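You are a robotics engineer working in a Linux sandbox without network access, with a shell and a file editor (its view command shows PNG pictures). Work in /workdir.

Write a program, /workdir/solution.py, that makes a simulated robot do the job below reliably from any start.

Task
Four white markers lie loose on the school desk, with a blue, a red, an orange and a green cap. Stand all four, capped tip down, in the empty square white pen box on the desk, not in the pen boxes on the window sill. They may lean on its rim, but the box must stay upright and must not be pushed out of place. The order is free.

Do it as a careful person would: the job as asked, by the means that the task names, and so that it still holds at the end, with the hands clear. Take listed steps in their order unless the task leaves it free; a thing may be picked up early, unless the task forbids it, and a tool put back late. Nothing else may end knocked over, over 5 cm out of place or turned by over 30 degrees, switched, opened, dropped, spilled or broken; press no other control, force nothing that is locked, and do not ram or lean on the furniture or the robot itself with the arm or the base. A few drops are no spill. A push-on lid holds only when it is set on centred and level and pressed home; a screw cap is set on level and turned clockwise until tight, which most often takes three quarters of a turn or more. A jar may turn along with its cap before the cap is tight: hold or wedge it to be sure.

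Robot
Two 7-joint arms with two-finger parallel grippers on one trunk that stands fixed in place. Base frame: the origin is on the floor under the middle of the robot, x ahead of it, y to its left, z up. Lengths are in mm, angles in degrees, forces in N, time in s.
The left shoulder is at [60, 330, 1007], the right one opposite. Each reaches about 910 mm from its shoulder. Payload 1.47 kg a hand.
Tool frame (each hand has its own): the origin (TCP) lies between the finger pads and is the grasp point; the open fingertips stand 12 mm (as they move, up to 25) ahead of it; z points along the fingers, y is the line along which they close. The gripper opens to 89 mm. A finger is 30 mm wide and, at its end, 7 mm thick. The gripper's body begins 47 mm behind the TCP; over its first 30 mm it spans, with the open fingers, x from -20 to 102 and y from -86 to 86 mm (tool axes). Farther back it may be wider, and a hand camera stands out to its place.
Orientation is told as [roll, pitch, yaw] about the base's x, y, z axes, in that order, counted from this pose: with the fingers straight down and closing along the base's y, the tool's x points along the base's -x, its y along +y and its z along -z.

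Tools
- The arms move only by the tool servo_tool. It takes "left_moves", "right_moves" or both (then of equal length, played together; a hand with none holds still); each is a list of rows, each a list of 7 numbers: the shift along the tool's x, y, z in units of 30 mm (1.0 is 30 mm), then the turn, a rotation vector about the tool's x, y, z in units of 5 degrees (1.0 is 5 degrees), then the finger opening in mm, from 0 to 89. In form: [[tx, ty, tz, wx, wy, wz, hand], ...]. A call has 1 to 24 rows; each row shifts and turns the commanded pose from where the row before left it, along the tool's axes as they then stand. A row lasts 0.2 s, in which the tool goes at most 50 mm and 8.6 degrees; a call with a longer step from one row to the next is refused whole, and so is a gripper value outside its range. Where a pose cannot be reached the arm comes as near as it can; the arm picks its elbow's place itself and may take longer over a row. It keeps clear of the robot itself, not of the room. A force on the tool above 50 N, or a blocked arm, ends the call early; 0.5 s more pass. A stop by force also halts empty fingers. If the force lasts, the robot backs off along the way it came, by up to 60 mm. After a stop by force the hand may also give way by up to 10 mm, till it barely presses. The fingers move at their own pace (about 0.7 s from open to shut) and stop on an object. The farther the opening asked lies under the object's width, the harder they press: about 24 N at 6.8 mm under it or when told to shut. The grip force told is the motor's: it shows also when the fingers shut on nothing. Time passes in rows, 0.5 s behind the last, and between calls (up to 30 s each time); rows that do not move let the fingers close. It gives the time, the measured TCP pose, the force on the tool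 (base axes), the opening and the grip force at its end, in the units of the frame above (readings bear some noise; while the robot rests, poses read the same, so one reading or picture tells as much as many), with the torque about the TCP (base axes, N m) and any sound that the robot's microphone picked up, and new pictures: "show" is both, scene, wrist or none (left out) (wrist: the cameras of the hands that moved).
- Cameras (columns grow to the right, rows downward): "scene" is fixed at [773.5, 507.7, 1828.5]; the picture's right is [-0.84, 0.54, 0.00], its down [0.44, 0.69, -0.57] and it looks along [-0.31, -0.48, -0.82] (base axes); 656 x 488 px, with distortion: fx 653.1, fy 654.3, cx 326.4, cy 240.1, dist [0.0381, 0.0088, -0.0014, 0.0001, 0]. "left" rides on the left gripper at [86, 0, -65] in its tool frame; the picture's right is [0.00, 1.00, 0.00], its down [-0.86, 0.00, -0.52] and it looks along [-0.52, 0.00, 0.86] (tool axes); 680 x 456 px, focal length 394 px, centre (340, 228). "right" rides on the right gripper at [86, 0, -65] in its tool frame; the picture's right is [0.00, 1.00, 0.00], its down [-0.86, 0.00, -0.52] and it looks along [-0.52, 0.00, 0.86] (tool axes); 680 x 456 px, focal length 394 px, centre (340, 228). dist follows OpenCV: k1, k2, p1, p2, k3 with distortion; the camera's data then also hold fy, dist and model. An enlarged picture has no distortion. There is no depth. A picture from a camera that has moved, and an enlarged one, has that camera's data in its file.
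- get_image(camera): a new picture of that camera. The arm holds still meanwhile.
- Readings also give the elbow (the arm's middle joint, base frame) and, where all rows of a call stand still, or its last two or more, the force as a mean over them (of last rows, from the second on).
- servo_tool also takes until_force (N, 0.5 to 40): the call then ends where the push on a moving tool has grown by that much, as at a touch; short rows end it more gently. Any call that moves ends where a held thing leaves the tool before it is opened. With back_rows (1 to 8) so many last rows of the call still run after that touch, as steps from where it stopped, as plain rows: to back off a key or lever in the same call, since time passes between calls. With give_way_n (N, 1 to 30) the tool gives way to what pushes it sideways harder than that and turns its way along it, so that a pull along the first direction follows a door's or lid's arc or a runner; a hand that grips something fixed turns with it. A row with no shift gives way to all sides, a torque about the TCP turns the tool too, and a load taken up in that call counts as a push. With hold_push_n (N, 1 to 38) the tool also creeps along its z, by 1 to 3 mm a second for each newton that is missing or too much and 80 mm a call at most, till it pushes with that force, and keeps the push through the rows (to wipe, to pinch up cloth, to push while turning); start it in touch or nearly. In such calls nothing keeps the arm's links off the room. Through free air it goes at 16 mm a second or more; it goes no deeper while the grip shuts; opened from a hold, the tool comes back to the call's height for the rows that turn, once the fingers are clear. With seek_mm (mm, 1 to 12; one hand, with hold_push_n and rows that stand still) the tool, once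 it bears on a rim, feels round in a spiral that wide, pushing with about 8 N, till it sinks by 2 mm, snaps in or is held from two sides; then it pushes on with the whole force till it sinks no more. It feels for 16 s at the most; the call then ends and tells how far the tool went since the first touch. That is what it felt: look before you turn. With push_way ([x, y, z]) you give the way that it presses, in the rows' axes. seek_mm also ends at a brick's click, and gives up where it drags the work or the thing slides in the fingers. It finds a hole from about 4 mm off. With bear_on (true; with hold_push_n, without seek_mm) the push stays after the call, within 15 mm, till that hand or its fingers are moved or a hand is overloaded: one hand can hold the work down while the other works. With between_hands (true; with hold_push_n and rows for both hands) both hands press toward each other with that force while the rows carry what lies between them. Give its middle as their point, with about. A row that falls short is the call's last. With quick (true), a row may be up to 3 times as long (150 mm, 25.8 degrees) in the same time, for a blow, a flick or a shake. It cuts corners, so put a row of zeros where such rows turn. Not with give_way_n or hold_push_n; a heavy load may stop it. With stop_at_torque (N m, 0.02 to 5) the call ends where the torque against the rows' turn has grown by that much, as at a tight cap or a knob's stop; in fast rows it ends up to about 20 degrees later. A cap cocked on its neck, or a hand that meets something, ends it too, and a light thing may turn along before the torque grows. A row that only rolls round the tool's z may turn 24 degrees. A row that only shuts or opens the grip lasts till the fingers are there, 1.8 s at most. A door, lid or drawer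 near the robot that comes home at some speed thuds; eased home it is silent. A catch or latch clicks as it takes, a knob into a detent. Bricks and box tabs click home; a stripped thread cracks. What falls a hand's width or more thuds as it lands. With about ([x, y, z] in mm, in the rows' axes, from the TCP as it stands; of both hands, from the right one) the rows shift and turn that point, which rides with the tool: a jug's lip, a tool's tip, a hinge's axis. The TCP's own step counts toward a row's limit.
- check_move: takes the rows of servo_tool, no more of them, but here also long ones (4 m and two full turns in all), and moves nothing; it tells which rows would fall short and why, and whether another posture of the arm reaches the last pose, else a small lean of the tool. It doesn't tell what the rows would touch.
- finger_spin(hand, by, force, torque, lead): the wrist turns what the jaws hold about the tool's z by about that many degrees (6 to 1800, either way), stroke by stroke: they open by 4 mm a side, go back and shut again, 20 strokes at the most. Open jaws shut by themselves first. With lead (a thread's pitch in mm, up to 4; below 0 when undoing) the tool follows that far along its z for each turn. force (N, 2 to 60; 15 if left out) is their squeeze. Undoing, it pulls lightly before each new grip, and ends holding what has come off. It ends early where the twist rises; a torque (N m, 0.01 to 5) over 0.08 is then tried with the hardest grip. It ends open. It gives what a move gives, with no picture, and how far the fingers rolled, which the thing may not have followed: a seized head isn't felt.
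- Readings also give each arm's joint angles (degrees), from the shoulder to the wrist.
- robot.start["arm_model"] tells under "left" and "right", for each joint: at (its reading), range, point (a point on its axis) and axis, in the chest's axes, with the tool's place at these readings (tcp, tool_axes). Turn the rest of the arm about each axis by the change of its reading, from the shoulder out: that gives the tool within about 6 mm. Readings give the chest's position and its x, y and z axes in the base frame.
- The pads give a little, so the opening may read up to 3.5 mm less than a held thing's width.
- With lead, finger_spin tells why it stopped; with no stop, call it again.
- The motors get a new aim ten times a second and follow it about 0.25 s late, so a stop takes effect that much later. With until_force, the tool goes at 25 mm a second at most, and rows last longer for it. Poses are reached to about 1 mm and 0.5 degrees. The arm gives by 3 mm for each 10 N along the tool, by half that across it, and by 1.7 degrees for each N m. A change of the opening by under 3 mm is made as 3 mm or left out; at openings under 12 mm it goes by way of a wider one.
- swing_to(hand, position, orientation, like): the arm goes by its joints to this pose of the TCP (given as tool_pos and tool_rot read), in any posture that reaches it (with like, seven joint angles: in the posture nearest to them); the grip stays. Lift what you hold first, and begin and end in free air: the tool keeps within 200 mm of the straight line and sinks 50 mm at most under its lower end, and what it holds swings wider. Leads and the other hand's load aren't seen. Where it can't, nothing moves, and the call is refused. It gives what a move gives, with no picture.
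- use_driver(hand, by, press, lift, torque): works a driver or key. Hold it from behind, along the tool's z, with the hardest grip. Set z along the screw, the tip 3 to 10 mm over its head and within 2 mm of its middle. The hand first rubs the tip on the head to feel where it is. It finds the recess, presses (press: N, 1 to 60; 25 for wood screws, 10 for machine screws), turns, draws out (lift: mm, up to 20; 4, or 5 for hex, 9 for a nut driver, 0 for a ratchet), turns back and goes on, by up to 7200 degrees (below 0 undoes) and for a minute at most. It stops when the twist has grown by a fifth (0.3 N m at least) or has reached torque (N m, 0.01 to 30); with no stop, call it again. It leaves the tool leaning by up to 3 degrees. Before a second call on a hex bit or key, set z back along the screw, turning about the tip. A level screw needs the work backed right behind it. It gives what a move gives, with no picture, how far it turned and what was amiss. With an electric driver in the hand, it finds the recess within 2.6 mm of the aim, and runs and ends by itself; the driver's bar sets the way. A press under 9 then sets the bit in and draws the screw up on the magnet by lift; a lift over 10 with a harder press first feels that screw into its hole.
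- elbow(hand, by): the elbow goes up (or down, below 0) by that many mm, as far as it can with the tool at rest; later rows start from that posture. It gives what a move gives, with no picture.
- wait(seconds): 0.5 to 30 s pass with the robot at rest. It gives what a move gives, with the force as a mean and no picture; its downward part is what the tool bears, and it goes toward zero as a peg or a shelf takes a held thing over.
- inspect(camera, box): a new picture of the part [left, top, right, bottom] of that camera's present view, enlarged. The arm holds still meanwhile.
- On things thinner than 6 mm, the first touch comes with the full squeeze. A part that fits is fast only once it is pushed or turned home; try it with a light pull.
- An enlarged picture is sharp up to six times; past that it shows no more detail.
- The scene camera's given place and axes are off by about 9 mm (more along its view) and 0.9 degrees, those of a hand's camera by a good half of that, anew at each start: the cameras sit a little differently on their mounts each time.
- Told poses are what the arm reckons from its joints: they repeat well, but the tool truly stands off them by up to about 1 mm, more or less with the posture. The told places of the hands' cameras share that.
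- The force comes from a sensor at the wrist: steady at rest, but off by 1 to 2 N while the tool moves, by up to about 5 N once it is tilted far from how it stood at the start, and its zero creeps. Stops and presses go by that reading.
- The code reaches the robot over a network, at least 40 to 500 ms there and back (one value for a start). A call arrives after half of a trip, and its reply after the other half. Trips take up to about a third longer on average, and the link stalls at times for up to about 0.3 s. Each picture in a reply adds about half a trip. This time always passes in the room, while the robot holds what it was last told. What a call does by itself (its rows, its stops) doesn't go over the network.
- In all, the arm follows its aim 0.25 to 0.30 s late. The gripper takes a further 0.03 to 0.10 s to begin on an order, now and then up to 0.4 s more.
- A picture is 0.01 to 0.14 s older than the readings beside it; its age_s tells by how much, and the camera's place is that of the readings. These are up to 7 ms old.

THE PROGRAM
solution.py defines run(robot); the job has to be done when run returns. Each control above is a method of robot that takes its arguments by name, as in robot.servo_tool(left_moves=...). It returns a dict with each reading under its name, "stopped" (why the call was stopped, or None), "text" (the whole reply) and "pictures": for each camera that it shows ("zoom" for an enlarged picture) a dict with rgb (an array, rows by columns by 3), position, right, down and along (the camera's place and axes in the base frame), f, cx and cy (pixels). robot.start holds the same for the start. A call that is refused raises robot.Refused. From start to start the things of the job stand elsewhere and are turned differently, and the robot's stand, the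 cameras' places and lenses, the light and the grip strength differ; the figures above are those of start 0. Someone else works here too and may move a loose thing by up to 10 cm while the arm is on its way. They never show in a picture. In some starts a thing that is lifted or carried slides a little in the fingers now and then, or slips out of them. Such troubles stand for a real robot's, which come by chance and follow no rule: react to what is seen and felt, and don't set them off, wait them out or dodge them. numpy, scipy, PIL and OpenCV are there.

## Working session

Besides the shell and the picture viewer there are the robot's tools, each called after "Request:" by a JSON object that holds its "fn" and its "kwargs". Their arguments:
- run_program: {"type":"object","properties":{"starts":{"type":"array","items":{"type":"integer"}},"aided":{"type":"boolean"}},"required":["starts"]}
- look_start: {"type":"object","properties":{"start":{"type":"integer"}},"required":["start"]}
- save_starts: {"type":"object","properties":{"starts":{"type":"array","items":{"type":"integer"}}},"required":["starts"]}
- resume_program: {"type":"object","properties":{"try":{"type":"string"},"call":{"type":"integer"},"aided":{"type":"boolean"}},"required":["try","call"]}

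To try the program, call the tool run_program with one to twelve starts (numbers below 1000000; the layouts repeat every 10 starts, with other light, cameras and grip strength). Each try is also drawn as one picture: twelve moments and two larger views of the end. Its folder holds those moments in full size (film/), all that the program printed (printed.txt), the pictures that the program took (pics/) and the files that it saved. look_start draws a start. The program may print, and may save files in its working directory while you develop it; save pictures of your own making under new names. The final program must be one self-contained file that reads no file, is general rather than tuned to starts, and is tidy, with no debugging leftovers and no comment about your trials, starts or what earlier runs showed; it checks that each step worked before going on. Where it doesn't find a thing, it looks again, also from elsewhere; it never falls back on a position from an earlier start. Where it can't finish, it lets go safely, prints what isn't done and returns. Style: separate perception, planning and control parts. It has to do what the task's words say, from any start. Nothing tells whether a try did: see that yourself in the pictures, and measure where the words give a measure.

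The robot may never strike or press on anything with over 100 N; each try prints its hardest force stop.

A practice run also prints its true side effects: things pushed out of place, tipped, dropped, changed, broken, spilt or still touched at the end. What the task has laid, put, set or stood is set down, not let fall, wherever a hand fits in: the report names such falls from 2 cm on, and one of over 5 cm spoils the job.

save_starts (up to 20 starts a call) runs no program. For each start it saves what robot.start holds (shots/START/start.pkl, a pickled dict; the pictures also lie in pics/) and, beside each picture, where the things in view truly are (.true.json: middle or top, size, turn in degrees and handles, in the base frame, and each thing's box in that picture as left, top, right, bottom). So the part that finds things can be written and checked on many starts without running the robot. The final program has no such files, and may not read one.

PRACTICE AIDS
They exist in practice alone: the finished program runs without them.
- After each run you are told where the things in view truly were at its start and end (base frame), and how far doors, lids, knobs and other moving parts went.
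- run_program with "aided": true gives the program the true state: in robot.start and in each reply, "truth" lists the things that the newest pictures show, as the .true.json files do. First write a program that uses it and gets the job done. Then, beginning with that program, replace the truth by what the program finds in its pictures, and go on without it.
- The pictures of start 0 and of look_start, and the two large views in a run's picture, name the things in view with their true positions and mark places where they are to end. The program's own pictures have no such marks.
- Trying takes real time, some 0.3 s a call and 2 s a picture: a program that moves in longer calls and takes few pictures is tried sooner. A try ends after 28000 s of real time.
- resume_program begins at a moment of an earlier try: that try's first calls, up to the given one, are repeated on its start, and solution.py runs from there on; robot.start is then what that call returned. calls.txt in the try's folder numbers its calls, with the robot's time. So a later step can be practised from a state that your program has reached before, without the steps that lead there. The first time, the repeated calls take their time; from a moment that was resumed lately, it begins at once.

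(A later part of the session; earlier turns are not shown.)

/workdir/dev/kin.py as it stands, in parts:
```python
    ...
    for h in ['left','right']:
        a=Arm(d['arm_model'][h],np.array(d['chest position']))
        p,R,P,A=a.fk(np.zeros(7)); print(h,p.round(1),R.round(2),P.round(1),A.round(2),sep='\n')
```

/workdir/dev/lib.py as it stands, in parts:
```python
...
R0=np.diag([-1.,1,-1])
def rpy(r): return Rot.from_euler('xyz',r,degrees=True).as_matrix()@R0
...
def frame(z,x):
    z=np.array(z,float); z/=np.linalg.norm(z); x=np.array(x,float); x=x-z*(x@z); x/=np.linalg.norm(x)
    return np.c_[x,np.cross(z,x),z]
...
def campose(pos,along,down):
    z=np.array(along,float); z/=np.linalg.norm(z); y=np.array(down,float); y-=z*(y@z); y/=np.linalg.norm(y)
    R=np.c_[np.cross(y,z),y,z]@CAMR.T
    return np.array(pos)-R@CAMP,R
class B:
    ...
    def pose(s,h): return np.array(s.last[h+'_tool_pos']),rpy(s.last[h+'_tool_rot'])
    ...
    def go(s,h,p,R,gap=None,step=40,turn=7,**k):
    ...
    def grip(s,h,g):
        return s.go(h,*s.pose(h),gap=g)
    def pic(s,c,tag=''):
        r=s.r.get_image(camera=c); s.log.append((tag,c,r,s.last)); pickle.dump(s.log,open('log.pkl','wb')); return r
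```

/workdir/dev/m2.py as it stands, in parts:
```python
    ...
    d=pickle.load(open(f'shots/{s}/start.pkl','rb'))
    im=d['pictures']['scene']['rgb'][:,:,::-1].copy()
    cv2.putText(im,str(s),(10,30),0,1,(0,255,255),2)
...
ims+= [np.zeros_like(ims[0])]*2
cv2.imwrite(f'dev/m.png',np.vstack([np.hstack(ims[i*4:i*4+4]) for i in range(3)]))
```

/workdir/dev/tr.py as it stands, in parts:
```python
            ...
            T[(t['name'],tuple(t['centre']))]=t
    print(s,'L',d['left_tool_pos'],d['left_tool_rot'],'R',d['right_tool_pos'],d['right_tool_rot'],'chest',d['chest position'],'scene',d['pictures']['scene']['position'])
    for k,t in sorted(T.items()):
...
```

```bash
cd /workdir; ls runs/002_start0 runs/002_start0/pics; cat runs/002_start0/calls.txt | cut -c1-150 | head; cat > dev/g1.py <<'E'
import sys; sys.path.insert(0,'dev')
from lib import *
L=pickle.load(open('runs/002_start0/log.pkl','rb'))
ims=[]
for tag,c,r,last in L:
    if c!='left': continue
    P=r['pictures']['left']; p=np.array(last['right_tool_pos']); R=rpy(last['right_tool_rot'])
    # rectified view in the tool's plane
    s=2.5
    u,v=np.meshgrid(np.arange(-130,130,1/s),np.arange(-270,40,1/s))
    ax=R[:,0] if 'side' in tag else R[:,1]
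    W=p+u[...,None]*ax+v[...,None]*R[:,2]-P['position']
    z=W@P['along']; mx=P['cx']+P['f']*(W@P['right'])/z; my=P['cy']+P['f']*(W@P['down'])/z
    im=cv2.remap(P['rgb'][:,:,::-1].copy(),mx.astype('f4'),my.astype('f4'),cv2.INTER_CUBIC)
    im=(255*(im/255.)**0.6).astype('u1')
    for a in range(-120,130,20):
        cv2.line(im,(int((a+130)*s),0),(int((a+130)*s),2000),(0,255,0) if a else (0,0,255),1); cv2.putText(im,str(a),(int((a+130)*s),12),0,.4,(0,0,255))
    for a in range(-260,40,20):
        cv2.line(im,(0,int((a+270)*s)),(2000,int((a+270)*s)),(0,255,0) if a else (0,0,255),1); cv2.putText(im,str(a),(0,int((a+270)*s)),0,.4,(0,0,255))
    ims.append(im); print(tag)
cv2.imwrite('dev/m.png',np.hstack([ims[1],ims[2],ims[3]]))
E
python3 dev/g1.py
```

```text
runs/002_start0:
calls.txt
film
film.png
log.pkl
pics
printed.txt
solution.py

runs/002_start0/pics:
000_left.json
000_left.png
000_right.json
000_right.png
000_scene.json
000_scene.png
007_left.json
007_left.png
009_left.json
009_left.png
010_right.json
010_right.png
013_left.json
013_left.png
015_left.json
015_left.png
016_right.json
016_right.png
018_left.json
018_left.png
019_right.json
019_right.png
020_scene.json
020_scene.png
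1 1.4 s servo_tool
2 1.5 s check_move
3 4.8 s servo_tool
4 10.3 s servo_tool
5 11.3 s servo_tool
6 11.4 s get_image
7 13.0 s servo_tool
8 13.1 s get_image
9 13.3 s get_image
10 16.6 s servo_tool
side89
side16
front16
front40
front89
```

View /workdir/dev/m.png

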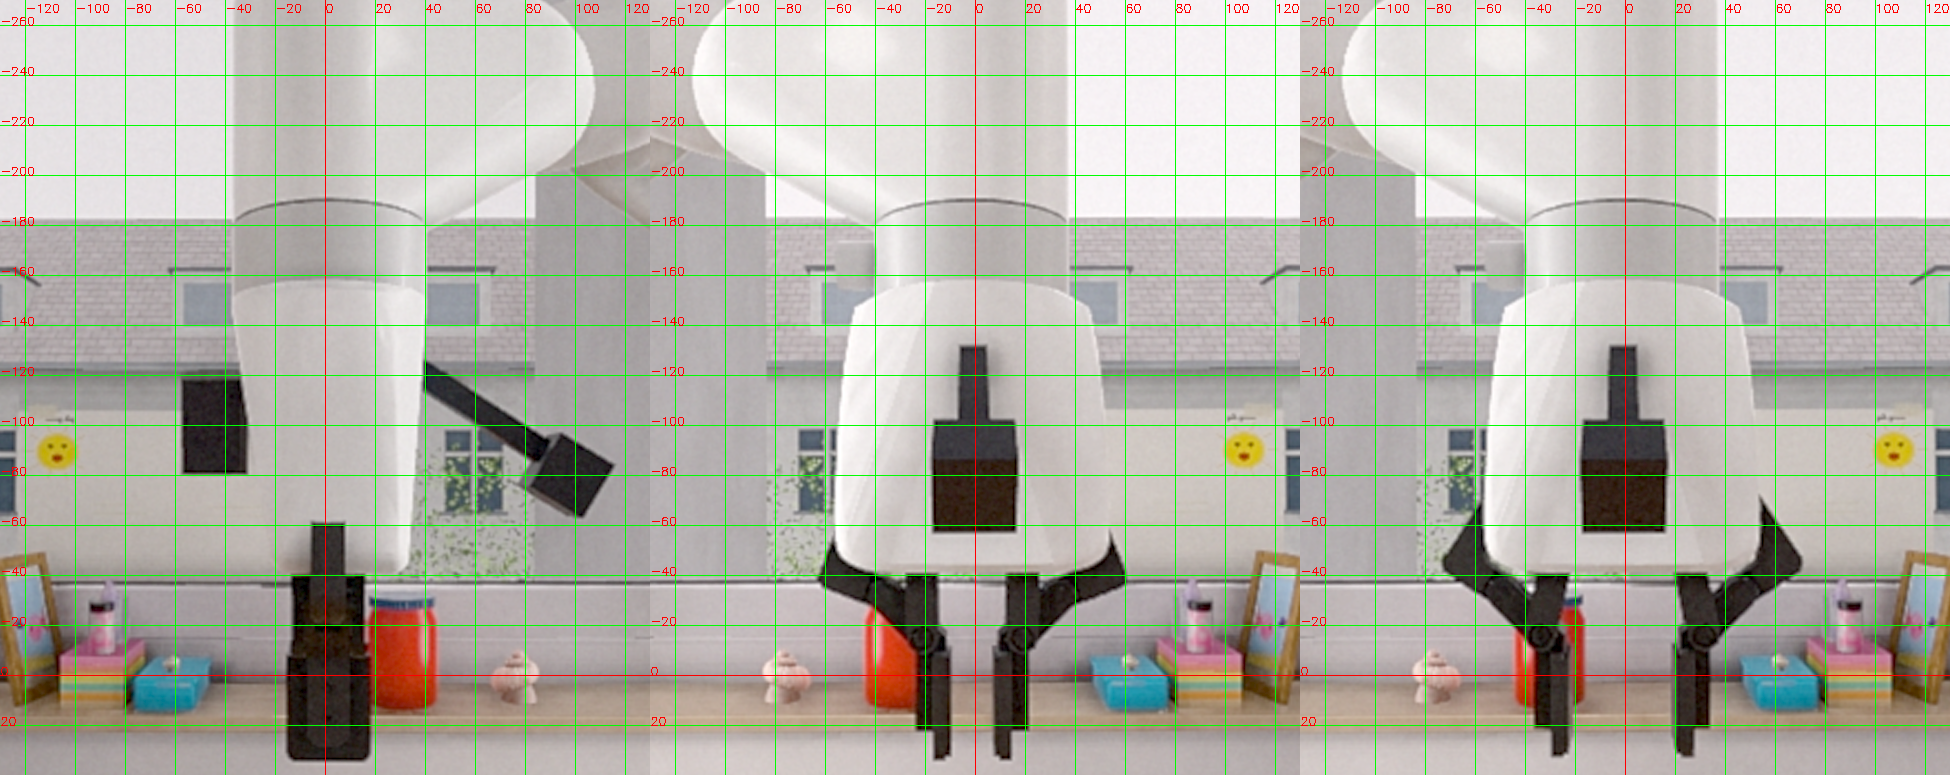

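```bash
cd /workdir; cat > dev/e2.py <<'E'
def unit(v): v=np.array(v,float); return v/np.linalg.norm(v)
def az(a): return np.array([np.cos(np.radians(a)),np.sin(np.radians(a)),0])
Z=np.array([0,0,1.])
def truth(r):
    for t in r['truth']:
        if t['name'] in('marker','white pen box'): print('   T',t['name'],t['centre'],t['yaw'],t['tilt'],t['foot_top_z'])
def run(robot):
    b=B(robot)
    T=robot.start['truth']; T=T['things'] if isinstance(T,dict) else T
    box=[t for t in T if t['name']=='white pen box'][0]
    ms=sorted({tuple(t['centre']) for t in T if t['name']=='marker'},key=lambda c:c[1])
    M={n:(np.array(c),az(a)) for n,c,a in zip(['green','orange','red','blue'],ms,[9,-6,-6,86])}
    yaw=(box['yaw']+45)%90-45; u=az(yaw); v=az(yaw+90); c=np.array([*box['centre'][:2],720.])
    slots=[((3,15),(23,22)),((3,-15),(23,-22)),((-22,-19),(2,-17)),((-22,19),(2,17))]
    for (n,h,a),(bot,top) in zip([('red','right',0),('orange','right',0),('green','right',0),('blue','left',0)],slots):
        o='left' if h=='right' else 'right'; sg=1 if o=='left' else -1
        cp=c+np.array([-60,sg*200,290]); p,R=campose(cp,c+Z*110-cp,[0,-sg,0])
        p,R=campose(cp,c+Z*110-cp,[1,0,0])
        b.go(o,p,R,89)
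        m,d=M[n]
        g=m+d*(64.5-9)
        R=frame(-Z,-d); p=g+Z*19
        b.go(h,p+Z*130,R,40)
        b.pic(h,'hover')
        b.go(h,p+Z*12,R,40)
        b.go(h,p,R,40,until_force=6)
        b.grip(h,0); b.grip(h,0)
        b.pic(h,'grasped')
        p,R=b.pose(h); tip=R.T@(m-d*64.5-p); dl=R.T@d
        b.go(h,p+Z*130,R)
        truth(b.pic(h,'lifted'))
        B0=c+u*bot[0]+v*bot[1]+Z*5; B1=c+u*top[0]+v*top[1]+Z*100; ax=unit(B1-B0)
        R2=frame(np.cross(np.cross(ax,az(yaw)),ax),-ax)
        def at(s): return B0+ax*s-R2@tip
        rows=b.rows(h,at(140),R2,0,step=100,turn=20)
        r=robot.check_move(**{h+'_moves':rows}); print(r)
        b.go(h,at(145),R2)
        b.pic(h,'above'); truth(b.pic(o,'above')); b.pic('scene','above')
        b.go(h,at(25),R2,step=15)
        b.go(h,at(-6),R2,step=3,until_force=3)
        truth(b.pic(o,'down')); b.pic('scene','down')
        b.grip(h,26); b.grip(h,26)
        p,R=b.pose(h)
        b.go(h,p-R[:,2]*30+Z*10,R)
        b.go(h,p-R[:,2]*60+Z*100,R)
        truth(b.pic(o,'released'))
        b.go(h,[430,-sg*150,1000],R0)
E
cat dev/lib.py dev/e2.py > solution.py
```

```text
(no output)
```

Request:
{"fn": "run_program", "kwargs": {"starts": [0], "aided": true}}

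```text
start 0: the program ran to its end; ended at 112 s after 100 calls; force stops 0; side effects: none; picture: runs/003_start0/film.png
truly, at the start (base frame, mm): marker middle [537.0, 85.0, 728.0], turned -4.0 degrees; white pen box middle [628.0, -8.0, 770.0], turned 91.0 degrees; marker middle [507.0, 2.0, 728.0], turned -6.0 degrees; marker middle [507.0, -66.0, 728.0], turned -6.0 degrees; marker middle [509.0, -192.0, 728.0], turned 9.0 degrees; pink paper middle [630.0, -380.0, 732.0], its own corners [[488.0, -283.0, 732.0], [492.0, -483.0, 732.0], [772.0, -478.0, 732.0], [768.0, -278.0, 732.0]], 100% lying open; pink folder middle [625.0, -380.0, 726.0], turned -88.0 degrees; twine reel middle [692.0, -215.0, 736.0], turned -86.0 degrees
truly, at the end (base frame, mm): marker middle [632.0, -5.0, 783.0], turned 6.0 degrees; white pen box middle [628.0, -8.0, 770.0], turned 91.0 degrees; marker middle [646.0, 15.0, 788.0], turned 0.0 degrees; marker middle [646.0, -31.0, 788.0], turned 2.0 degrees; marker middle [628.0, -27.0, 788.0], turned 0.0 degrees; twine reel middle [692.0, -215.0, 736.0], turned -86.0 degrees; button middle [731.0, -148.0, 722.0], turned -73.0 degrees; button middle [734.0, -116.0, 722.0], turned -99.0 degrees; button middle [732.0, -81.0, 722.0], turned -96.0 degrees; button middle [766.0, -148.0, 722.0], turned -90.0 degrees; button middle [768.0, -114.0, 722.0], turned -93.0 degrees; button middle [768.0, -83.0, 722.0], turned -76.0 degrees; twine reel middle [793.0, -202.0, 736.0], turned -65.0 degrees; crumpled foil middle [854.0, -94.0, 734.0], turned -88.0 degrees; pink paper middle [630.0, -380.0, 732.0], its own corners [[488.0, -283.0, 732.0], [492.0, -483.0, 732.0], [772.0, -478.0, 732.0], [768.0, -278.0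, 732.0]], 100% lying open; pink folder middle [625.0, -380.0, 726.0], turned -88.0 degrees
truly, parts that move: clear bead case lid turns from 0 (shut) to 105 (open) degrees: -0 at the start, -0 to -0 on the way, -0 at the end; lamp shade turns from -50 (shut) to 50 (open) degrees: 0 at the start, 0 to 0 on the way, 0 at the end
me': 'button', 'centre': [768.0, -83.0, 722.0], 'size': [28.0, 27.0, 4.0], 'yaw': -76.0, 'tilt': 0, 'foot_top_z': [720.0, 724.0]}, {'name': 'twine reel', 'centre': [793.0, -202.0, 736.0], 'size': [60.0, 34.0, 32.0], 'yaw': -65.0, 'tilt': 0, 'foot_top_z': [720.0, 752.0]}], 'pictures': {}}
left go [652.6   5.  985.9] err [-1.9 -0.2  0.6] 0.4 q [162.7, -36.6, -114.8, 114.7, -130.2, 65.7, -59.3] F [2.1, -2.4, 2.1] gap 16.0 23.8 t 98.4 None
   T marker [656.0, 6.0, 929.0] 1.0 166 [865.0, 994.0]
   T white pen box [628.0, -8.0, 770.0] 91.0 0 [720.0, 820.0]
   T marker [646.0, 15.0, 788.0] 0.0 164 [723.0, 853.0]
   T marker [646.0, -29.0, 788.0] 1.0 165 [724.0, 853.0]
   T marker [626.0, -28.0, 788.0] 1.0 162 [724.0, 852.0]
left go [623.2   6.9 869.6] err [ 0.4 -0.2  0.1] 0.3 q [168.4, -49.4, -121.2, 120.0, -142.3, 78.0, -51.1] F [2.2, -2.4, 2.0] gap 16.0 23.5 t 101.6 None
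left go [615.6   7.4 839.6] err [2.4 0.5 6.4] 0.2 q [170.0, -51.8, -123.1, 120.4, -144.2, 80.1, -49.3] F [1.8, -2.5, 3.0] gap 16.0 24.5 t 104.5 stopped in row 11 (left hand): the force on the tool changed by as much as was asked; the commanded pose now lies on the row's line, as far along as the tool got
   T marker [623.0, 10.0, 789.0] 2.0 166 [724.0, 853.0]
   T white pen box [628.0, -8.0, 770.0] 91.0 0 [720.0, 820.0]
   T marker [646.0, 15.0, 788.0] 0.0 164 [723.0, 853.0]
   T marker [646.0, -29.0, 788.0] 1.0 165 [724.0, 853.0]
   T marker [626.0, -28.0, 788.0] 1.0 162 [724.0, 852.0]
left go [618.    7.9 846. ] err [0.  0.1 0. ] 0.0 q [169.9, -51.8, -123.1, 120.4, -144.2, 80.1, -49.3] F [1.8, -2.7, 2.3] gap 26.0 0.1 t 106.0 None
left go [618.   8. 846.] err [0. 0. 0.] 0.0 q [169.9, -51.8, -123.1, 120.4, -144.2, 80.1, -49.3] F [2.2, -2.6, 2.3] gap 26.0 0.1 t 106.8 None
left go [588.9   7.3 863.3] err [-0.7 -1.   0.3] 0.2 q [168.4, -48.1, -119.4, 125.7, -140.7, 82.4, -48.4] F [2.3, -2.4, 2.3] gap 26.0 0.0 t 107.8 None
left go [559.8   6.7 960.6] err [ 0.3  1.3 -1. ] 0.2 q [156.5, -34.8, -103.3, 130.6, -127.9, 77.2, -53.5] F [2.2, -2.0, 2.3] gap 26.0 0.0 t 109.1 None
   T marker [632.0, -5.0, 783.0] 6.0 147 [723.0, 843.0]
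   T white pen box [628.0, -8.0, 770.0] 91.0 0 [720.0, 820.0]
   T marker [646.0, 15.0, 788.0] 0.0 164 [723.0, 853.0]
   T marker [646.0, -31.0, 788.0] 2.0 164 [723.0, 853.0]
   T marker [628.0, -27.0, 788.0] 0.0 161 [724.0, 851.0]
left go [ 430  150 1000] err [-0.5 -1.2  0.4] 0.4 q [117.4, -54.4, -65.2, 120.6, -47.8, 89.8, -114.1] F [0.3, -0.4, 0.1] gap 26.0 0.1 t 112.2 None
```

View /workdir/runs/003_start0/film.png

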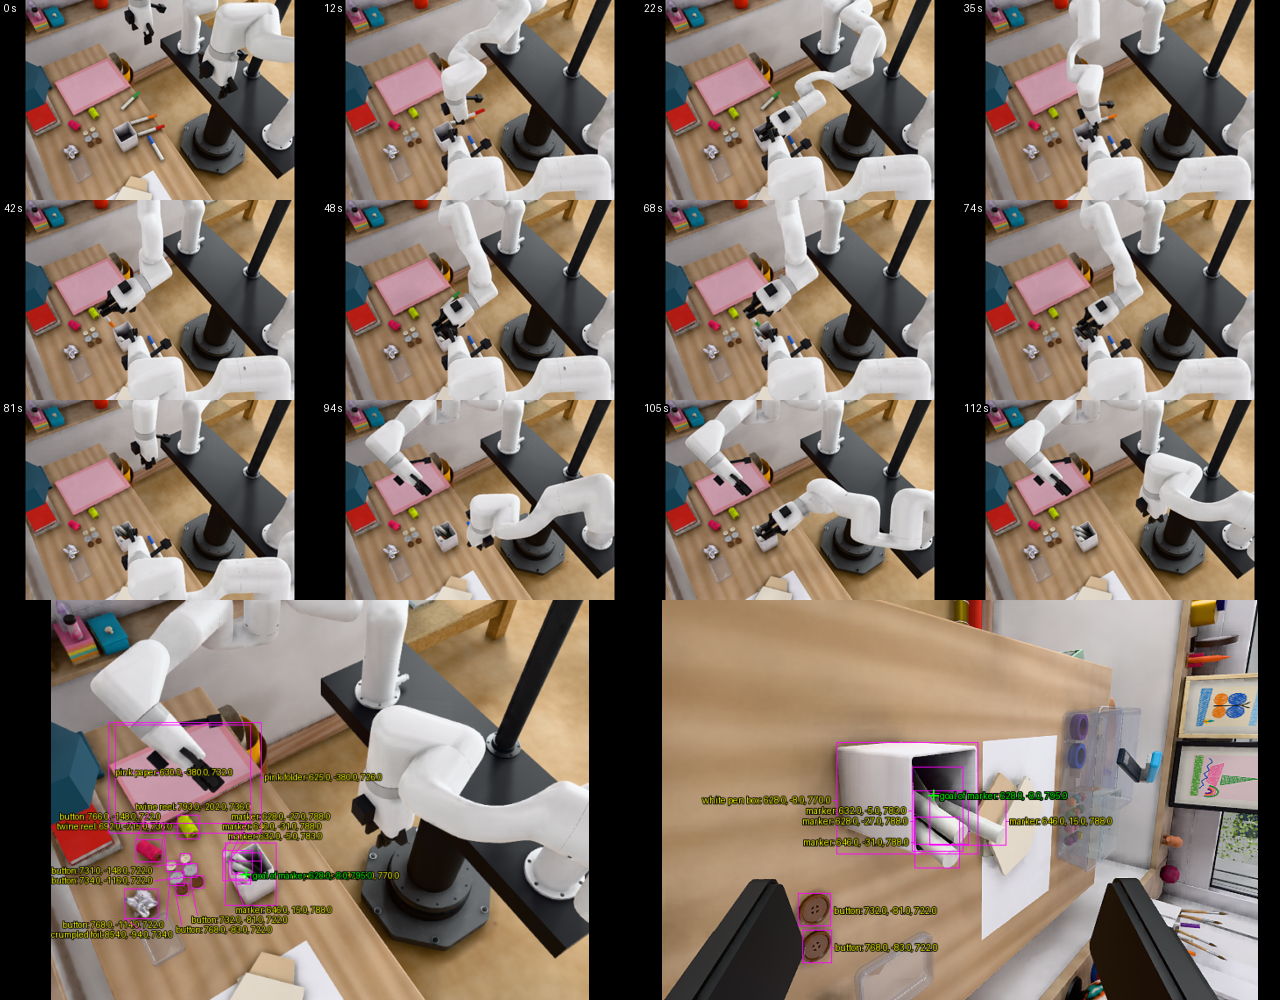

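```bash
cd /workdir; grep -v "pen box" runs/003_start0/printed.txt | cut -c1-210 | head -48; grep "^{" runs/003_start0/printed.txt | cut -c1-420
```

```text
left go [628.8 125.8 950.4] err [ 0.5  0.4 -0.2] 0.2 q [144.0, -63.3, -109.0, 73.9, -7.4, 79.3, -167.1] F [1.5, -1.1, -2.3] gap 88.8 0.1 t 3.0 None
right go [562.2  -3.8 877. ] err [ 0.3 -0.2  0.8] 0.5 q [70.2, 40.1, -49.2, 89.8, 32.2, 65.5, -160.4] F [0.2, 0.1, -0.1] gap 40.5 0.1 t 5.4 None
right go [562.2  -3.8 759. ] err [ 0.1  1.2 -0.6] 0.4 q [66.8, 50.0, -42.3, 93.6, 40.8, 52.5, -164.8] F [0.2, -0.2, -0.4] gap 40.5 0.0 t 6.9 None
right go [562.2  -3.8 747. ] err [-0.6 -0.2  0.1] 0.4 q [66.2, 50.7, -41.3, 94.0, 41.3, 51.3, -165.3] F [0.0, -0.1, -0.1] gap 40.5 0.1 t 8.0 None
right go [561.6  -4.  747.1] err [0.1 0.1 0.1] 0.4 q [66.1, 51.0, -41.4, 93.4, 40.9, 51.9, -164.9] F [0.3, -0.1, 0.0] gap 16.0 23.4 t 9.3 None
right go [561.7  -3.9 747.2] err [-0.1  0.   0. ] 0.0 q [66.1, 51.0, -41.4, 93.4, 40.9, 51.9, -164.9] F [0.2, -0.2, 0.0] gap 16.0 24.4 t 10.2 None
right go [561.6  -3.9 877.2] err [ 0.  -0.6  0. ] 0.1 q [70.4, 40.0, -49.4, 90.2, 32.6, 65.3, -160.3] F [0.0, -0.1, -0.3] gap 16.0 24.3 t 11.9 None
   T marker [537.0, 85.0, 728.0] -4.0 90 [720.0, 736.0]
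   T marker [507.0, 2.0, 858.0] 146.0 90 [850.0, 866.0]
   T marker [507.0, -66.0, 728.0] -6.0 90 [720.0, 736.0]
   T marker [509.0, -192.0, 728.0] 9.0 90 [720.0, 736.0]
right go [665.5  27.2 987. ] err [-0.7  0.1  0.9] 0.6 q [96.4, 70.3, -74.3, 111.9, 27.9, -14.1, -138.4] F [-0.7, -0.8, 0.1] gap 16.0 23.9 t 15.3 None
   T marker [537.0, 85.0, 728.0] -4.0 90 [720.0, 736.0]
   T marker [673.0, 24.0, 931.0] 1.0 168 [866.0, 996.0]
   T marker [507.0, -66.0, 728.0] -6.0 90 [720.0, 736.0]
   T marker [509.0, -192.0, 728.0] 9.0 90 [720.0, 736.0]
right go [641.   18.2 869.9] err [ 0.7 -0.6 -0.5] 0.3 q [98.4, 85.6, -68.5, 114.1, 34.3, -17.7, -128.4] F [-0.3, -0.2, -0.3] gap 16.0 23.2 t 18.6 None
right go [634.7  15.8 839.6] err [0.7 0.8 6.6] 0.2 q [98.3, 88.0, -65.6, 113.0, 41.6, -19.1, -132.9] F [0.2, 0.0, 1.0] gap 16.0 23.9 t 21.3 stopped in row 10 (right hand): the force on the tool changed by as mu
   T marker [537.0, 85.0, 728.0] -4.0 90 [720.0, 736.0]
   T marker [643.0, 13.0, 789.0] 0.0 167 [724.0, 854.0]
   T marker [507.0, -66.0, 728.0] -6.0 90 [720.0, 736.0]
right go [635.4  16.6 846.2] err [ 0.  -0.1 -0.1] 0.0 q [98.3, 88.0, -65.6, 113.0, 41.6, -19.1, -132.9] F [-0.1, -0.1, 0.2] gap 26.0 0.1 t 22.8 None
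right go [635.4  16.5 846.1] err [0.  0.1 0.1] 0.0 q [98.3, 88.0, -65.6, 113.0, 41.6, -19.1, -132.9] F [0.0, -0.2, 0.2] gap 26.0 0.0 t 23.6 None
right go [606.   16.5 862.4] err [-0.4 -0.5 -0.7] 0.1 q [104.1, 85.0, -66.0, 119.4, 41.5, -19.1, -133.2] F [0.1, 0.1, 0.0] gap 26.0 0.0 t 24.5 None
right go [576.7  16.4 958.6] err [-0.2  0.5 -0.2] 0.0 q [113.0, 72.5, -74.9, 128.2, 34.9, -15.6, -138.1] F [0.2, 0.2, 0.1] gap 26.0 0.0 t 25.9 None
   T marker [537.0, 85.0, 728.0] -4.0 90 [720.0, 736.0]
   T marker [646.0, 15.0, 788.0] 0.0 165 [723.0, 853.0]
   T marker [507.0, -66.0, 728.0] -6.0 90 [720.0, 736.0]
   T marker [509.0, -192.0, 728.0] 9.0 90 [720.0, 736.0]
right go [ 430 -150 1000] err [-0.9  0.4 -0.5] 0.4 q [145.2, 22.7, -126.6, 124.3, 19.2, 70.4, -170.0] F [0.3, 0.0, -0.1] gap 26.0 0.1 t 29.3 None
left go [628.8 125.8 950.4] err [0.  0.1 0.2] 0.3 q [143.6, -63.9, -108.1, 74.1, -8.4, 79.1, -166.5] F [1.2, -1.6, -2.6] gap 88.8 0.1 t 30.2 None
right go [562.2 -71.8 877. ] err [ 0.3  0.1 -1.2] 0.4 q [162.8, -35.6, -125.6, 99.8, -32.4, 62.1, -126.1] F [0.1, -0.2, 0.1] gap 40.0 0.1 t 31.8 None
right go [562.2 -71.8 759. ] err [-0.1  0.6  0.3] 0.1 q [164.7, -48.9, -129.9, 102.5, -47.1, 52.2, -117.7] F [0.3, -0.4, -0.2] gap 40.0 0.1 t 33.4 None
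right go [562.2 -71.8 747. ] err [-0.2  0.4  0.6] 0.0 q [165.2, -50.1, -130.7, 102.4, -48.3, 51.2, -117.1] F [0.0, 0.2, 0.0] gap 40.0 0.1 t 34.6 None
right go [562.  -71.4 747.6] err [ 0.2 -0.4 -0.1] 0.6 q [164.7, -50.0, -130.6, 102.9, -48.5, 50.4, -117.0] F [0.2, 0.0, 0.1] gap 16.0 24.0 t 35.9 None
right go [562.2 -71.8 747.5] err [ 0.  -0.1  0. ] 0.0 q [164.7, -50.0, -130.6, 102.9, -48.5, 50.4, -117.0] F [0.1, 0.1, 0.2] gap 16.0 24.0 t 36.7 None
right go [562.2 -71.9 877.5] err [-0.2 -0.3 -0.5] 0.1 q [158.5, -38.4, -120.0, 100.3, -36.9, 63.1, -123.3] F [0.1, -0.1, -0.3] gap 16.0 24.4 t 38.4 None
   T marker [537.0, 85.0, 728.0] -4.0 90 [720.0, 736.0]
   T marker [646.0, 15.0, 788.0] 0.0 165 [723.0, 853.0]
   T marker [507.0, -66.0, 858.0] -134.0 90 [850.0, 866.0]
   T marker [509.0, -192.0, 728.0] 9.0 90 [720.0, 736.0]
right go [667.6 -41.6 987.6] err [0.3 0.8 0.2] 0.4 q [159.2, -31.5, -119.5, 116.6, -135.9, 57.1, -48.4] F [-0.2, 0.0, -0.1] gap 16.0 24.0 t 41.9 None
   T marker [537.0, 85.0, 728.0] -4.0 90 [720.0, 736.0]
   T marker [646.0, 15.0, 788.0] 0.0 165 [723.0, 853.0]
   T marker [676.0, -37.0, 930.0] 1.0 167 [865.0, 995.0]
   T marker [509.0, -192.0, 728.0] 9.0 90 [720.0, 736.0]
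right go [642.8 -33.4 870.5] err [ 0.5 -0.3 -0.5] 0.4 q [165.2, -46.7, -124.7, 121.3, -149.4, 72.7, -41.5] F [0.2, -0.1, 0.3] gap 16.0 23.6 t 45.0 None
right go [636.4 -31.3 840.2] err [ 1.  -0.5  6.8] 0.1 q [166.8, -49.6, -126.3, 121.4, -151.0, 75.0, -40.6] F [0.1, -0.3, 0.9] gap 16.0 24.1 t 47.8 stopped in row 11 (right hand): the force on the tool changed b
{'stopped': None, 'text': 'every row is in reach', 'every row is in reach': '', 'truth': [{'name': 'marker', 'centre': [537.0, 85.0, 728.0], 'size': [16.0, 16.0, 129.0], 'yaw': -4.0, 'tilt': 90, 'foot_top_z': [720.0, 736.0]}, {'name': 'white pen box', 'centre': [628.0, -8.0, 770.0], 'size': [75.0, 75.0, 100.0], 'yaw': 91.0, 'tilt': 0, 'foot_top_z': [720.0, 820.0]}, {'name': 'marker', 'centre': [507.0, 2.0, 858.0], 's
{'stopped': None, 'text': 'every row is in reach', 'every row is in reach': '', 'truth': [{'name': 'marker', 'centre': [537.0, 85.0, 728.0], 'size': [16.0, 16.0, 129.0], 'yaw': -4.0, 'tilt': 90, 'foot_top_z': [720.0, 736.0]}, {'name': 'white pen box', 'centre': [628.0, -8.0, 770.0], 'size': [75.0, 75.0, 100.0], 'yaw': 91.0, 'tilt': 0, 'foot_top_z': [720.0, 820.0]}, {'name': 'marker', 'centre': [646.0, 15.0, 788.0], '
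{'stopped': None, 'text': 'every row is in reach', 'every row is in reach': '', 'truth': [{'name': 'marker', 'centre': [537.0, 85.0, 728.0], 'size': [16.0, 16.0, 129.0], 'yaw': -4.0, 'tilt': 90, 'foot_top_z': [720.0, 736.0]}, {'name': 'white pen box', 'centre': [628.0, -8.0, 770.0], 'size': [75.0, 75.0, 100.0], 'yaw': 91.0, 'tilt': 0, 'foot_top_z': [720.0, 820.0]}, {'name': 'marker', 'centre': [646.0, 15.0, 788.0], '
{'stopped': None, 'text': 'every row is in reach', 'every row is in reach': '', 'truth': [{'name': 'marker', 'centre': [537.0, 86.0, 858.0], 'size': [16.0, 16.0, 129.0], 'yaw': 175.0, 'tilt': 90, 'foot_top_z': [850.0, 866.0]}, {'name': 'white pen box', 'centre': [628.0, -8.0, 770.0], 'size': [75.0, 75.0, 100.0], 'yaw': 91.0, 'tilt': 0, 'foot_top_z': [720.0, 820.0]}, {'name': 'marker', 'centre': [646.0, 15.0, 788.0], 
```

```bash
cd /workdir; cat > dev/show.py <<'E'
import sys,pickle,numpy as np,cv2
L=pickle.load(open(sys.argv[1]+'/log.pkl','rb'))
idx=[int(a) for a in sys.argv[2:]]
ims=[]
for i in idx:
    tag,c,r,last=L[i]
    im=cv2.resize(r['pictures'][c]['rgb'][:,:,::-1],(600,402),interpolation=cv2.INTER_AREA); cv2.putText(im,f'{i} {tag} {c}',(10,25),0,.7,(0,255,255),2); ims.append(im)
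while len(ims)%3: ims.append(0*ims[0])
cv2.imwrite('dev/m.png',np.vstack([np.hstack(ims[i:i+3]) for i in range(0,len(ims),3)]))
E
python3 dev/show.py runs/003_start0 0 1 2 3 4 6 27 30 31
```

```text
(no output)
```

View /workdir/dev/m.png

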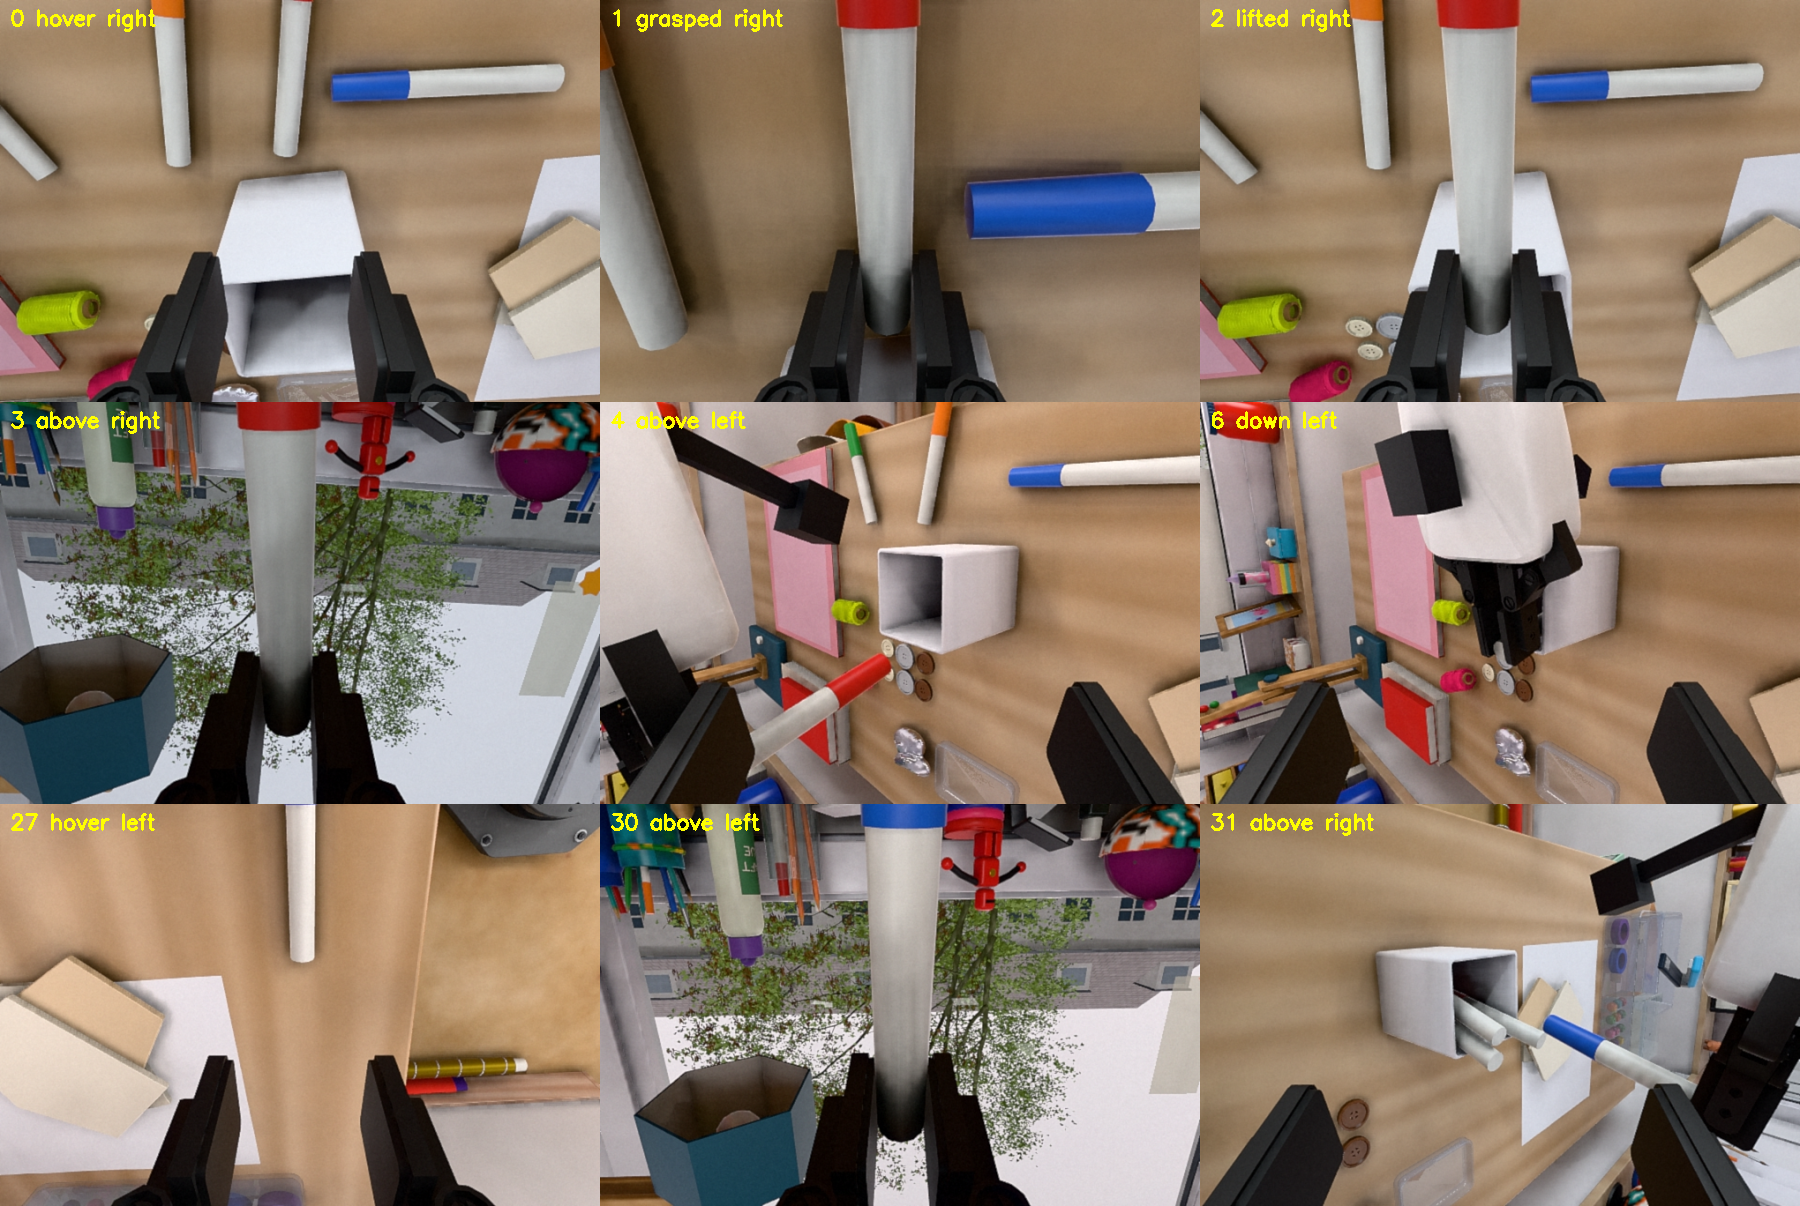

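```bash
cd /workdir; cat > dev/lamp.py <<'E'
import pickle,json,numpy as np,cv2
views=[]
for s in range(20):
    d=pickle.load(open(f'shots/{s}/start.pkl','rb'))
    ms=[t['centre'] for c in ['left','right','scene'] for t in json.load(open(f'shots/{s}/pics/000_{c}.true.json'))['things'] if t['name']=='marker']
    g=min(ms,key=lambda c:c[1]); off=np.array(g)-[509,-192,728]
    for c in ['scene']: views.append((d['pictures'][c],off,s))
L=pickle.load(open('runs/003_start0/log.pkl','rb'))
for i in (3,30,12,21): views.append((L[i][2]['pictures'][L[i][1]],np.zeros(3),-1))
def hull(X,test,minv,only=None):
    bad=np.zeros(len(X),int); good=bad.copy()
    for P,off,s in views:
        if only is not None and s not in only: continue
        m=test(cv2.cvtColor(P['rgb'],cv2.COLOR_RGB2HSV).astype(int)).astype('u1')
        m=cv2.dilate(cv2.morphologyEx(m,cv2.MORPH_CLOSE,np.ones((41,41))),np.ones((9,9)))
        W=X+off-P['position']; z=W@P['along']; u=(P['cx']+P['f']*(W@P['right'])/z).astype(int); v=(P['cy']+P['f']*(W@P['down'])/z).astype(int)
        ok=(z>30)&(u>=0)&(u<m.shape[1])&(v>=0)&(v<m.shape[0])
        h=np.zeros(len(X),bool); h[ok]=m[v[ok],u[ok]]>0
        good+=h; bad+=ok&~h
    return X[(bad==0)&(good>=minv)]
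X=np.stack(np.meshgrid(np.arange(600,1000,10),np.arange(-500,100,10),np.arange(900,1400,10)),-1).reshape(-1,3).astype(float)
H=hull(X,lambda h:(h[...,0]>88)&(h[...,0]<108)&(h[...,1]>90),6); print('lamp',H.min(0),H.max(0),len(H))
X=np.stack(np.meshgrid(np.arange(0,700,10),np.arange(-1100,-500,10),np.arange(700,1200,10)),-1).reshape(-1,3).astype(float)
H=hull(X,lambda h:((h[...,0]<6)|(h[...,0]>174))&(h[...,1]>170),5,only=[0,2,7,8,9,10,13,16]); print('jar',H.min(0),H.max(0),len(H))
E
python3 dev/lamp.py
```

```text
lamp [ 790. -360.  900.] [ 860. -120. 1210.] 210
jar [  230. -1100.   700.] [ 390. -680.  940.] 2675
```

```bash
cd /workdir; cat >> dev/lamp.py <<'E'
def tri(obs):
    A=np.zeros((3,3));b=np.zeros(3)
    for i,u,v in obs:
        P,off,s=views[i]; d=P['along']+P['right']*(u-P['cx'])/P['f']+P['down']*(v-P['cy'])/P['f']; d/=np.linalg.norm(d)
        M=np.eye(3)-np.outer(d,d); A+=M; b+=M@(P['position']-off)
    return np.linalg.solve(A,b).round()
print('jar top',tri([(2,1388-1312,72),(7,690-656,48),(9,323,495-488)]))
print('pig',tri([(2,1449-1312,98),(7,761-656,70),(9,376,530-488)]))
H=hull(np.stack(np.meshgrid(np.arange(600,1000,10),np.arange(-500,100,10),np.arange(900,1400,10)),-1).reshape(-1,3).astype(float),lambda h:(h[...,0]>88)&(h[...,0]<108)&(h[...,1]>90),4,only=[0,4,17,-1]);
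for z in np.unique(H[:,2]): k=H[H[:,2]==z]; print(z,k.min(0),k.max(0))
E
python3 dev/lamp.py
```

```text
lamp [ 790. -360.  900.] [ 860. -120. 1210.] 210
jar [  230. -1100.   700.] [ 390. -680.  940.] 2675
jar top [ 322. -877.  902.]
pig [ 185. -870.  805.]
900.0 [ 910. -280.  900.] [ 990. -220.  900.]
910.0 [ 890. -280.  910.] [ 990. -220.  910.]
920.0 [ 870. -290.  920.] [ 990. -220.  920.]
930.0 [ 930. -290.  930.] [ 990. -230.  930.]
1070.0 [ 780. -190. 1070.] [ 790. -180. 1070.]
1080.0 [ 780. -210. 1080.] [ 810. -170. 1080.]
1090.0 [ 780. -210. 1090.] [ 820. -150. 1090.]
1100.0 [ 780. -230. 1100.] [ 840. -130. 1100.]
1110.0 [ 790. -230. 1110.] [ 840. -130. 1110.]
1120.0 [ 790. -230. 1120.] [ 850. -140. 1120.]
1130.0 [ 790. -230. 1130.] [ 860. -140. 1130.]
1140.0 [ 800. -240. 1140.] [ 870. -140. 1140.]
1150.0 [ 800. -250. 1150.] [ 890. -140. 1150.]
1160.0 [ 800. -270. 1160.] [ 900. -120. 1160.]
1170.0 [ 800. -280. 1170.] [ 910. -130. 1170.]
1180.0 [ 810. -290. 1180.] [ 920. -130. 1180.]
1190.0 [ 810. -310. 1190.] [ 940. -130. 1190.]
1200.0 [ 820. -320. 1200.] [ 950. -120. 1200.]
1210.0 [ 830. -330. 1210.] [ 960. -130. 1210.]
1220.0 [ 860. -330. 1220.] [ 980. -170. 1220.]
1230.0 [ 860. -350. 1230.] [ 990. -140. 1230.]
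1240.0 [ 880. -350. 1240.] [ 990. -150. 1240.]
1250.0 [ 890. -350. 1250.] [ 990. -150. 1250.]
1260.0 [ 900. -350. 1260.] [ 990. -160. 1260.]
1270.0 [ 910. -340. 1270.] [ 990. -160. 1270.]
1280.0 [ 920. -340. 1280.] [ 990. -160. 1280.]
1290.0 [ 920. -330. 1290.] [ 990. -170. 1290.]
1300.0 [ 940. -330. 1300.] [ 990. -170. 1300.]
1310.0 [ 940. -330. 1310.] [ 990. -170. 1310.]
1320.0 [ 950. -330. 1320.] [ 990. -180. 1320.]
1330.0 [ 960. -340. 1330.] [ 990. -180. 1330.]
1340.0 [ 970. -320. 1340.] [ 990. -190. 1340.]
1350.0 [ 980. -330. 1350.] [ 990. -260. 1350.]
1360.0 [ 990. -330. 1360.] [ 990. -260. 1360.]
```

```bash
cd /workdir; cat > dev/e3.py <<'E'
import builtins
_f=open('trace.txt','w')
def print(*a): builtins.print(*a,file=_f,flush=True)
def unit(v): v=np.array(v,float); return v/np.linalg.norm(v)
def az(a): return np.array([np.cos(np.radians(a)),np.sin(np.radians(a)),0])
Z=np.array([0,0,1.])
def run(robot):
    b=B(robot); b.log.append(('start','all',robot.start,robot.start))
    def things(r,n): return [t for t in r['truth'] if t['name']==n]
    def truth(r,h=None):
        s=''
        for t in things(r,'marker'):
            s+=f" {t['centre']}/{t['tilt']}"
            if h:
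                p,R=b.pose(h); q=R.T@(t['centre']-p)
                if abs(q[1])<6 and np.linalg.norm(q)<100: s+=f' INHAND{q.round(1)}'
        for t in things(r,'white pen box'): s+=f" box{t['centre']},{t['yaw']},{t['tilt']}"
        print('  T',s)
    box=things(robot.start,'white pen box')[0]
    ms=sorted({tuple(t['centre']) for t in things(robot.start,'marker')},key=lambda c:c[1])
    M={n:(np.array(c),az(a)) for n,c,a in zip(['green','orange','red','blue'],ms,[9,-6,-6,86])}
    c=np.array([*box['centre'][:2],720.])
    W=(np.mean(ms,0)+c)/2; W[2]=720
    S={'left':1,'right':-1}
    def look(h,cp,at,down,tag):
        b.go(h,*campose(cp,at-cp,down),89); r=b.pic(h,tag); truth(r); return r
    def observe(h): return look(h,c+[-130,S[h]*230,290],c+Z*115,az(S[h]*20),'obs')
    observe('right')
    for h in ['left','right']:
        s=S[h]
        look(h,W+[-170,s*110,400],W,az(0),'over')
        look(h,W+[-60,s*20,380],W,az(s*65),'turned')
        observe(h)
    slots=[((5,15),(23,23)),((5,-15),(23,-23)),((-19,-13),(-1,-23)),((-19,13),(-1,23))]
    for n,(bot,top) in zip(['red','orange','green','blue'],slots):
        m,d=M[n]; h='left' if m[1]>40 else 'right'
        o='left' if h=='right' else 'right'
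        print('==',n,h)
        observe(o)
        R=frame(-Z,-d)
        b.go(h,m+Z*170+d*0,R,36)
        r=b.pic(h,'hover'); truth(r)
        m=min((np.array(t['centre']) for t in things(r,'marker')),key=lambda q:np.linalg.norm(q-m))
        p=m+d*(64.5-9)+Z*19
        b.go(h,p+Z*110,R,36)
        b.go(h,p+Z*4,R,36); truth(b.last)
        b.go(h,p-Z*8,R,36,step=3,until_force=4)
        p,R=b.pose(h)
        b.go(h,p+Z*3,R); b.grip(h,0); b.grip(h,0)
        truth(b.pic(h,'grasped'),h)
        p,R=b.pose(h); tip=R.T@(m-d*64.5-p)
        b.go(h,p+Z*60,R); truth(b.pic(h,'lifted'),h)
        if b.last[h+'_finger_gap']<10: break
        b.go(h,p+Z*150,R); truth(b.last,h)
        box=things(b.pic(o,'obs'),'white pen box')[0]; c=np.array([*box['centre'][:2],720.])
        yaw=(box['yaw']+45)%90-45; u=az(yaw); v=az(yaw+90)
        B0=c+u*bot[0]+v*bot[1]+Z*5; B1=c+u*top[0]+v*top[1]+Z*100; ax=unit(B1-B0)
        R2=frame(np.cross(np.cross(ax,az(np.clip(yaw,-10,45) if h=='right' else np.clip(yaw,-45,10))),ax),-ax)
        def at(s): return B0+ax*s-R2@tip
        b.go(h,at(140),R2)
        truth(b.pic(h,'above'),h); truth(b.pic(o,'above'),h)
        if b.last[h+'_finger_gap']<10: break
        b.go(h,at(25),R2,step=15); truth(b.last,h)
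        b.go(h,at(-6),R2,step=3,until_force=3)
        truth(b.pic(o,'down'),h)
        b.grip(h,24); b.grip(h,24)
        p,R=b.pose(h)
        b.go(h,p-R[:,2]*30+Z*10,R)
        b.go(h,p-R[:,2]*60+Z*100,R)
        truth(b.pic(o,'released'))
        b.go(h,[430,S[h]*170,1020],R0)
    b.r.wait(seconds=2)
    look('left',c+[-60,20,330],c+Z*50,az(20),'final')
    b.pic('scene','final')
E
cat dev/lib.py dev/e3.py > solution.py
```

```text
(no output)
```

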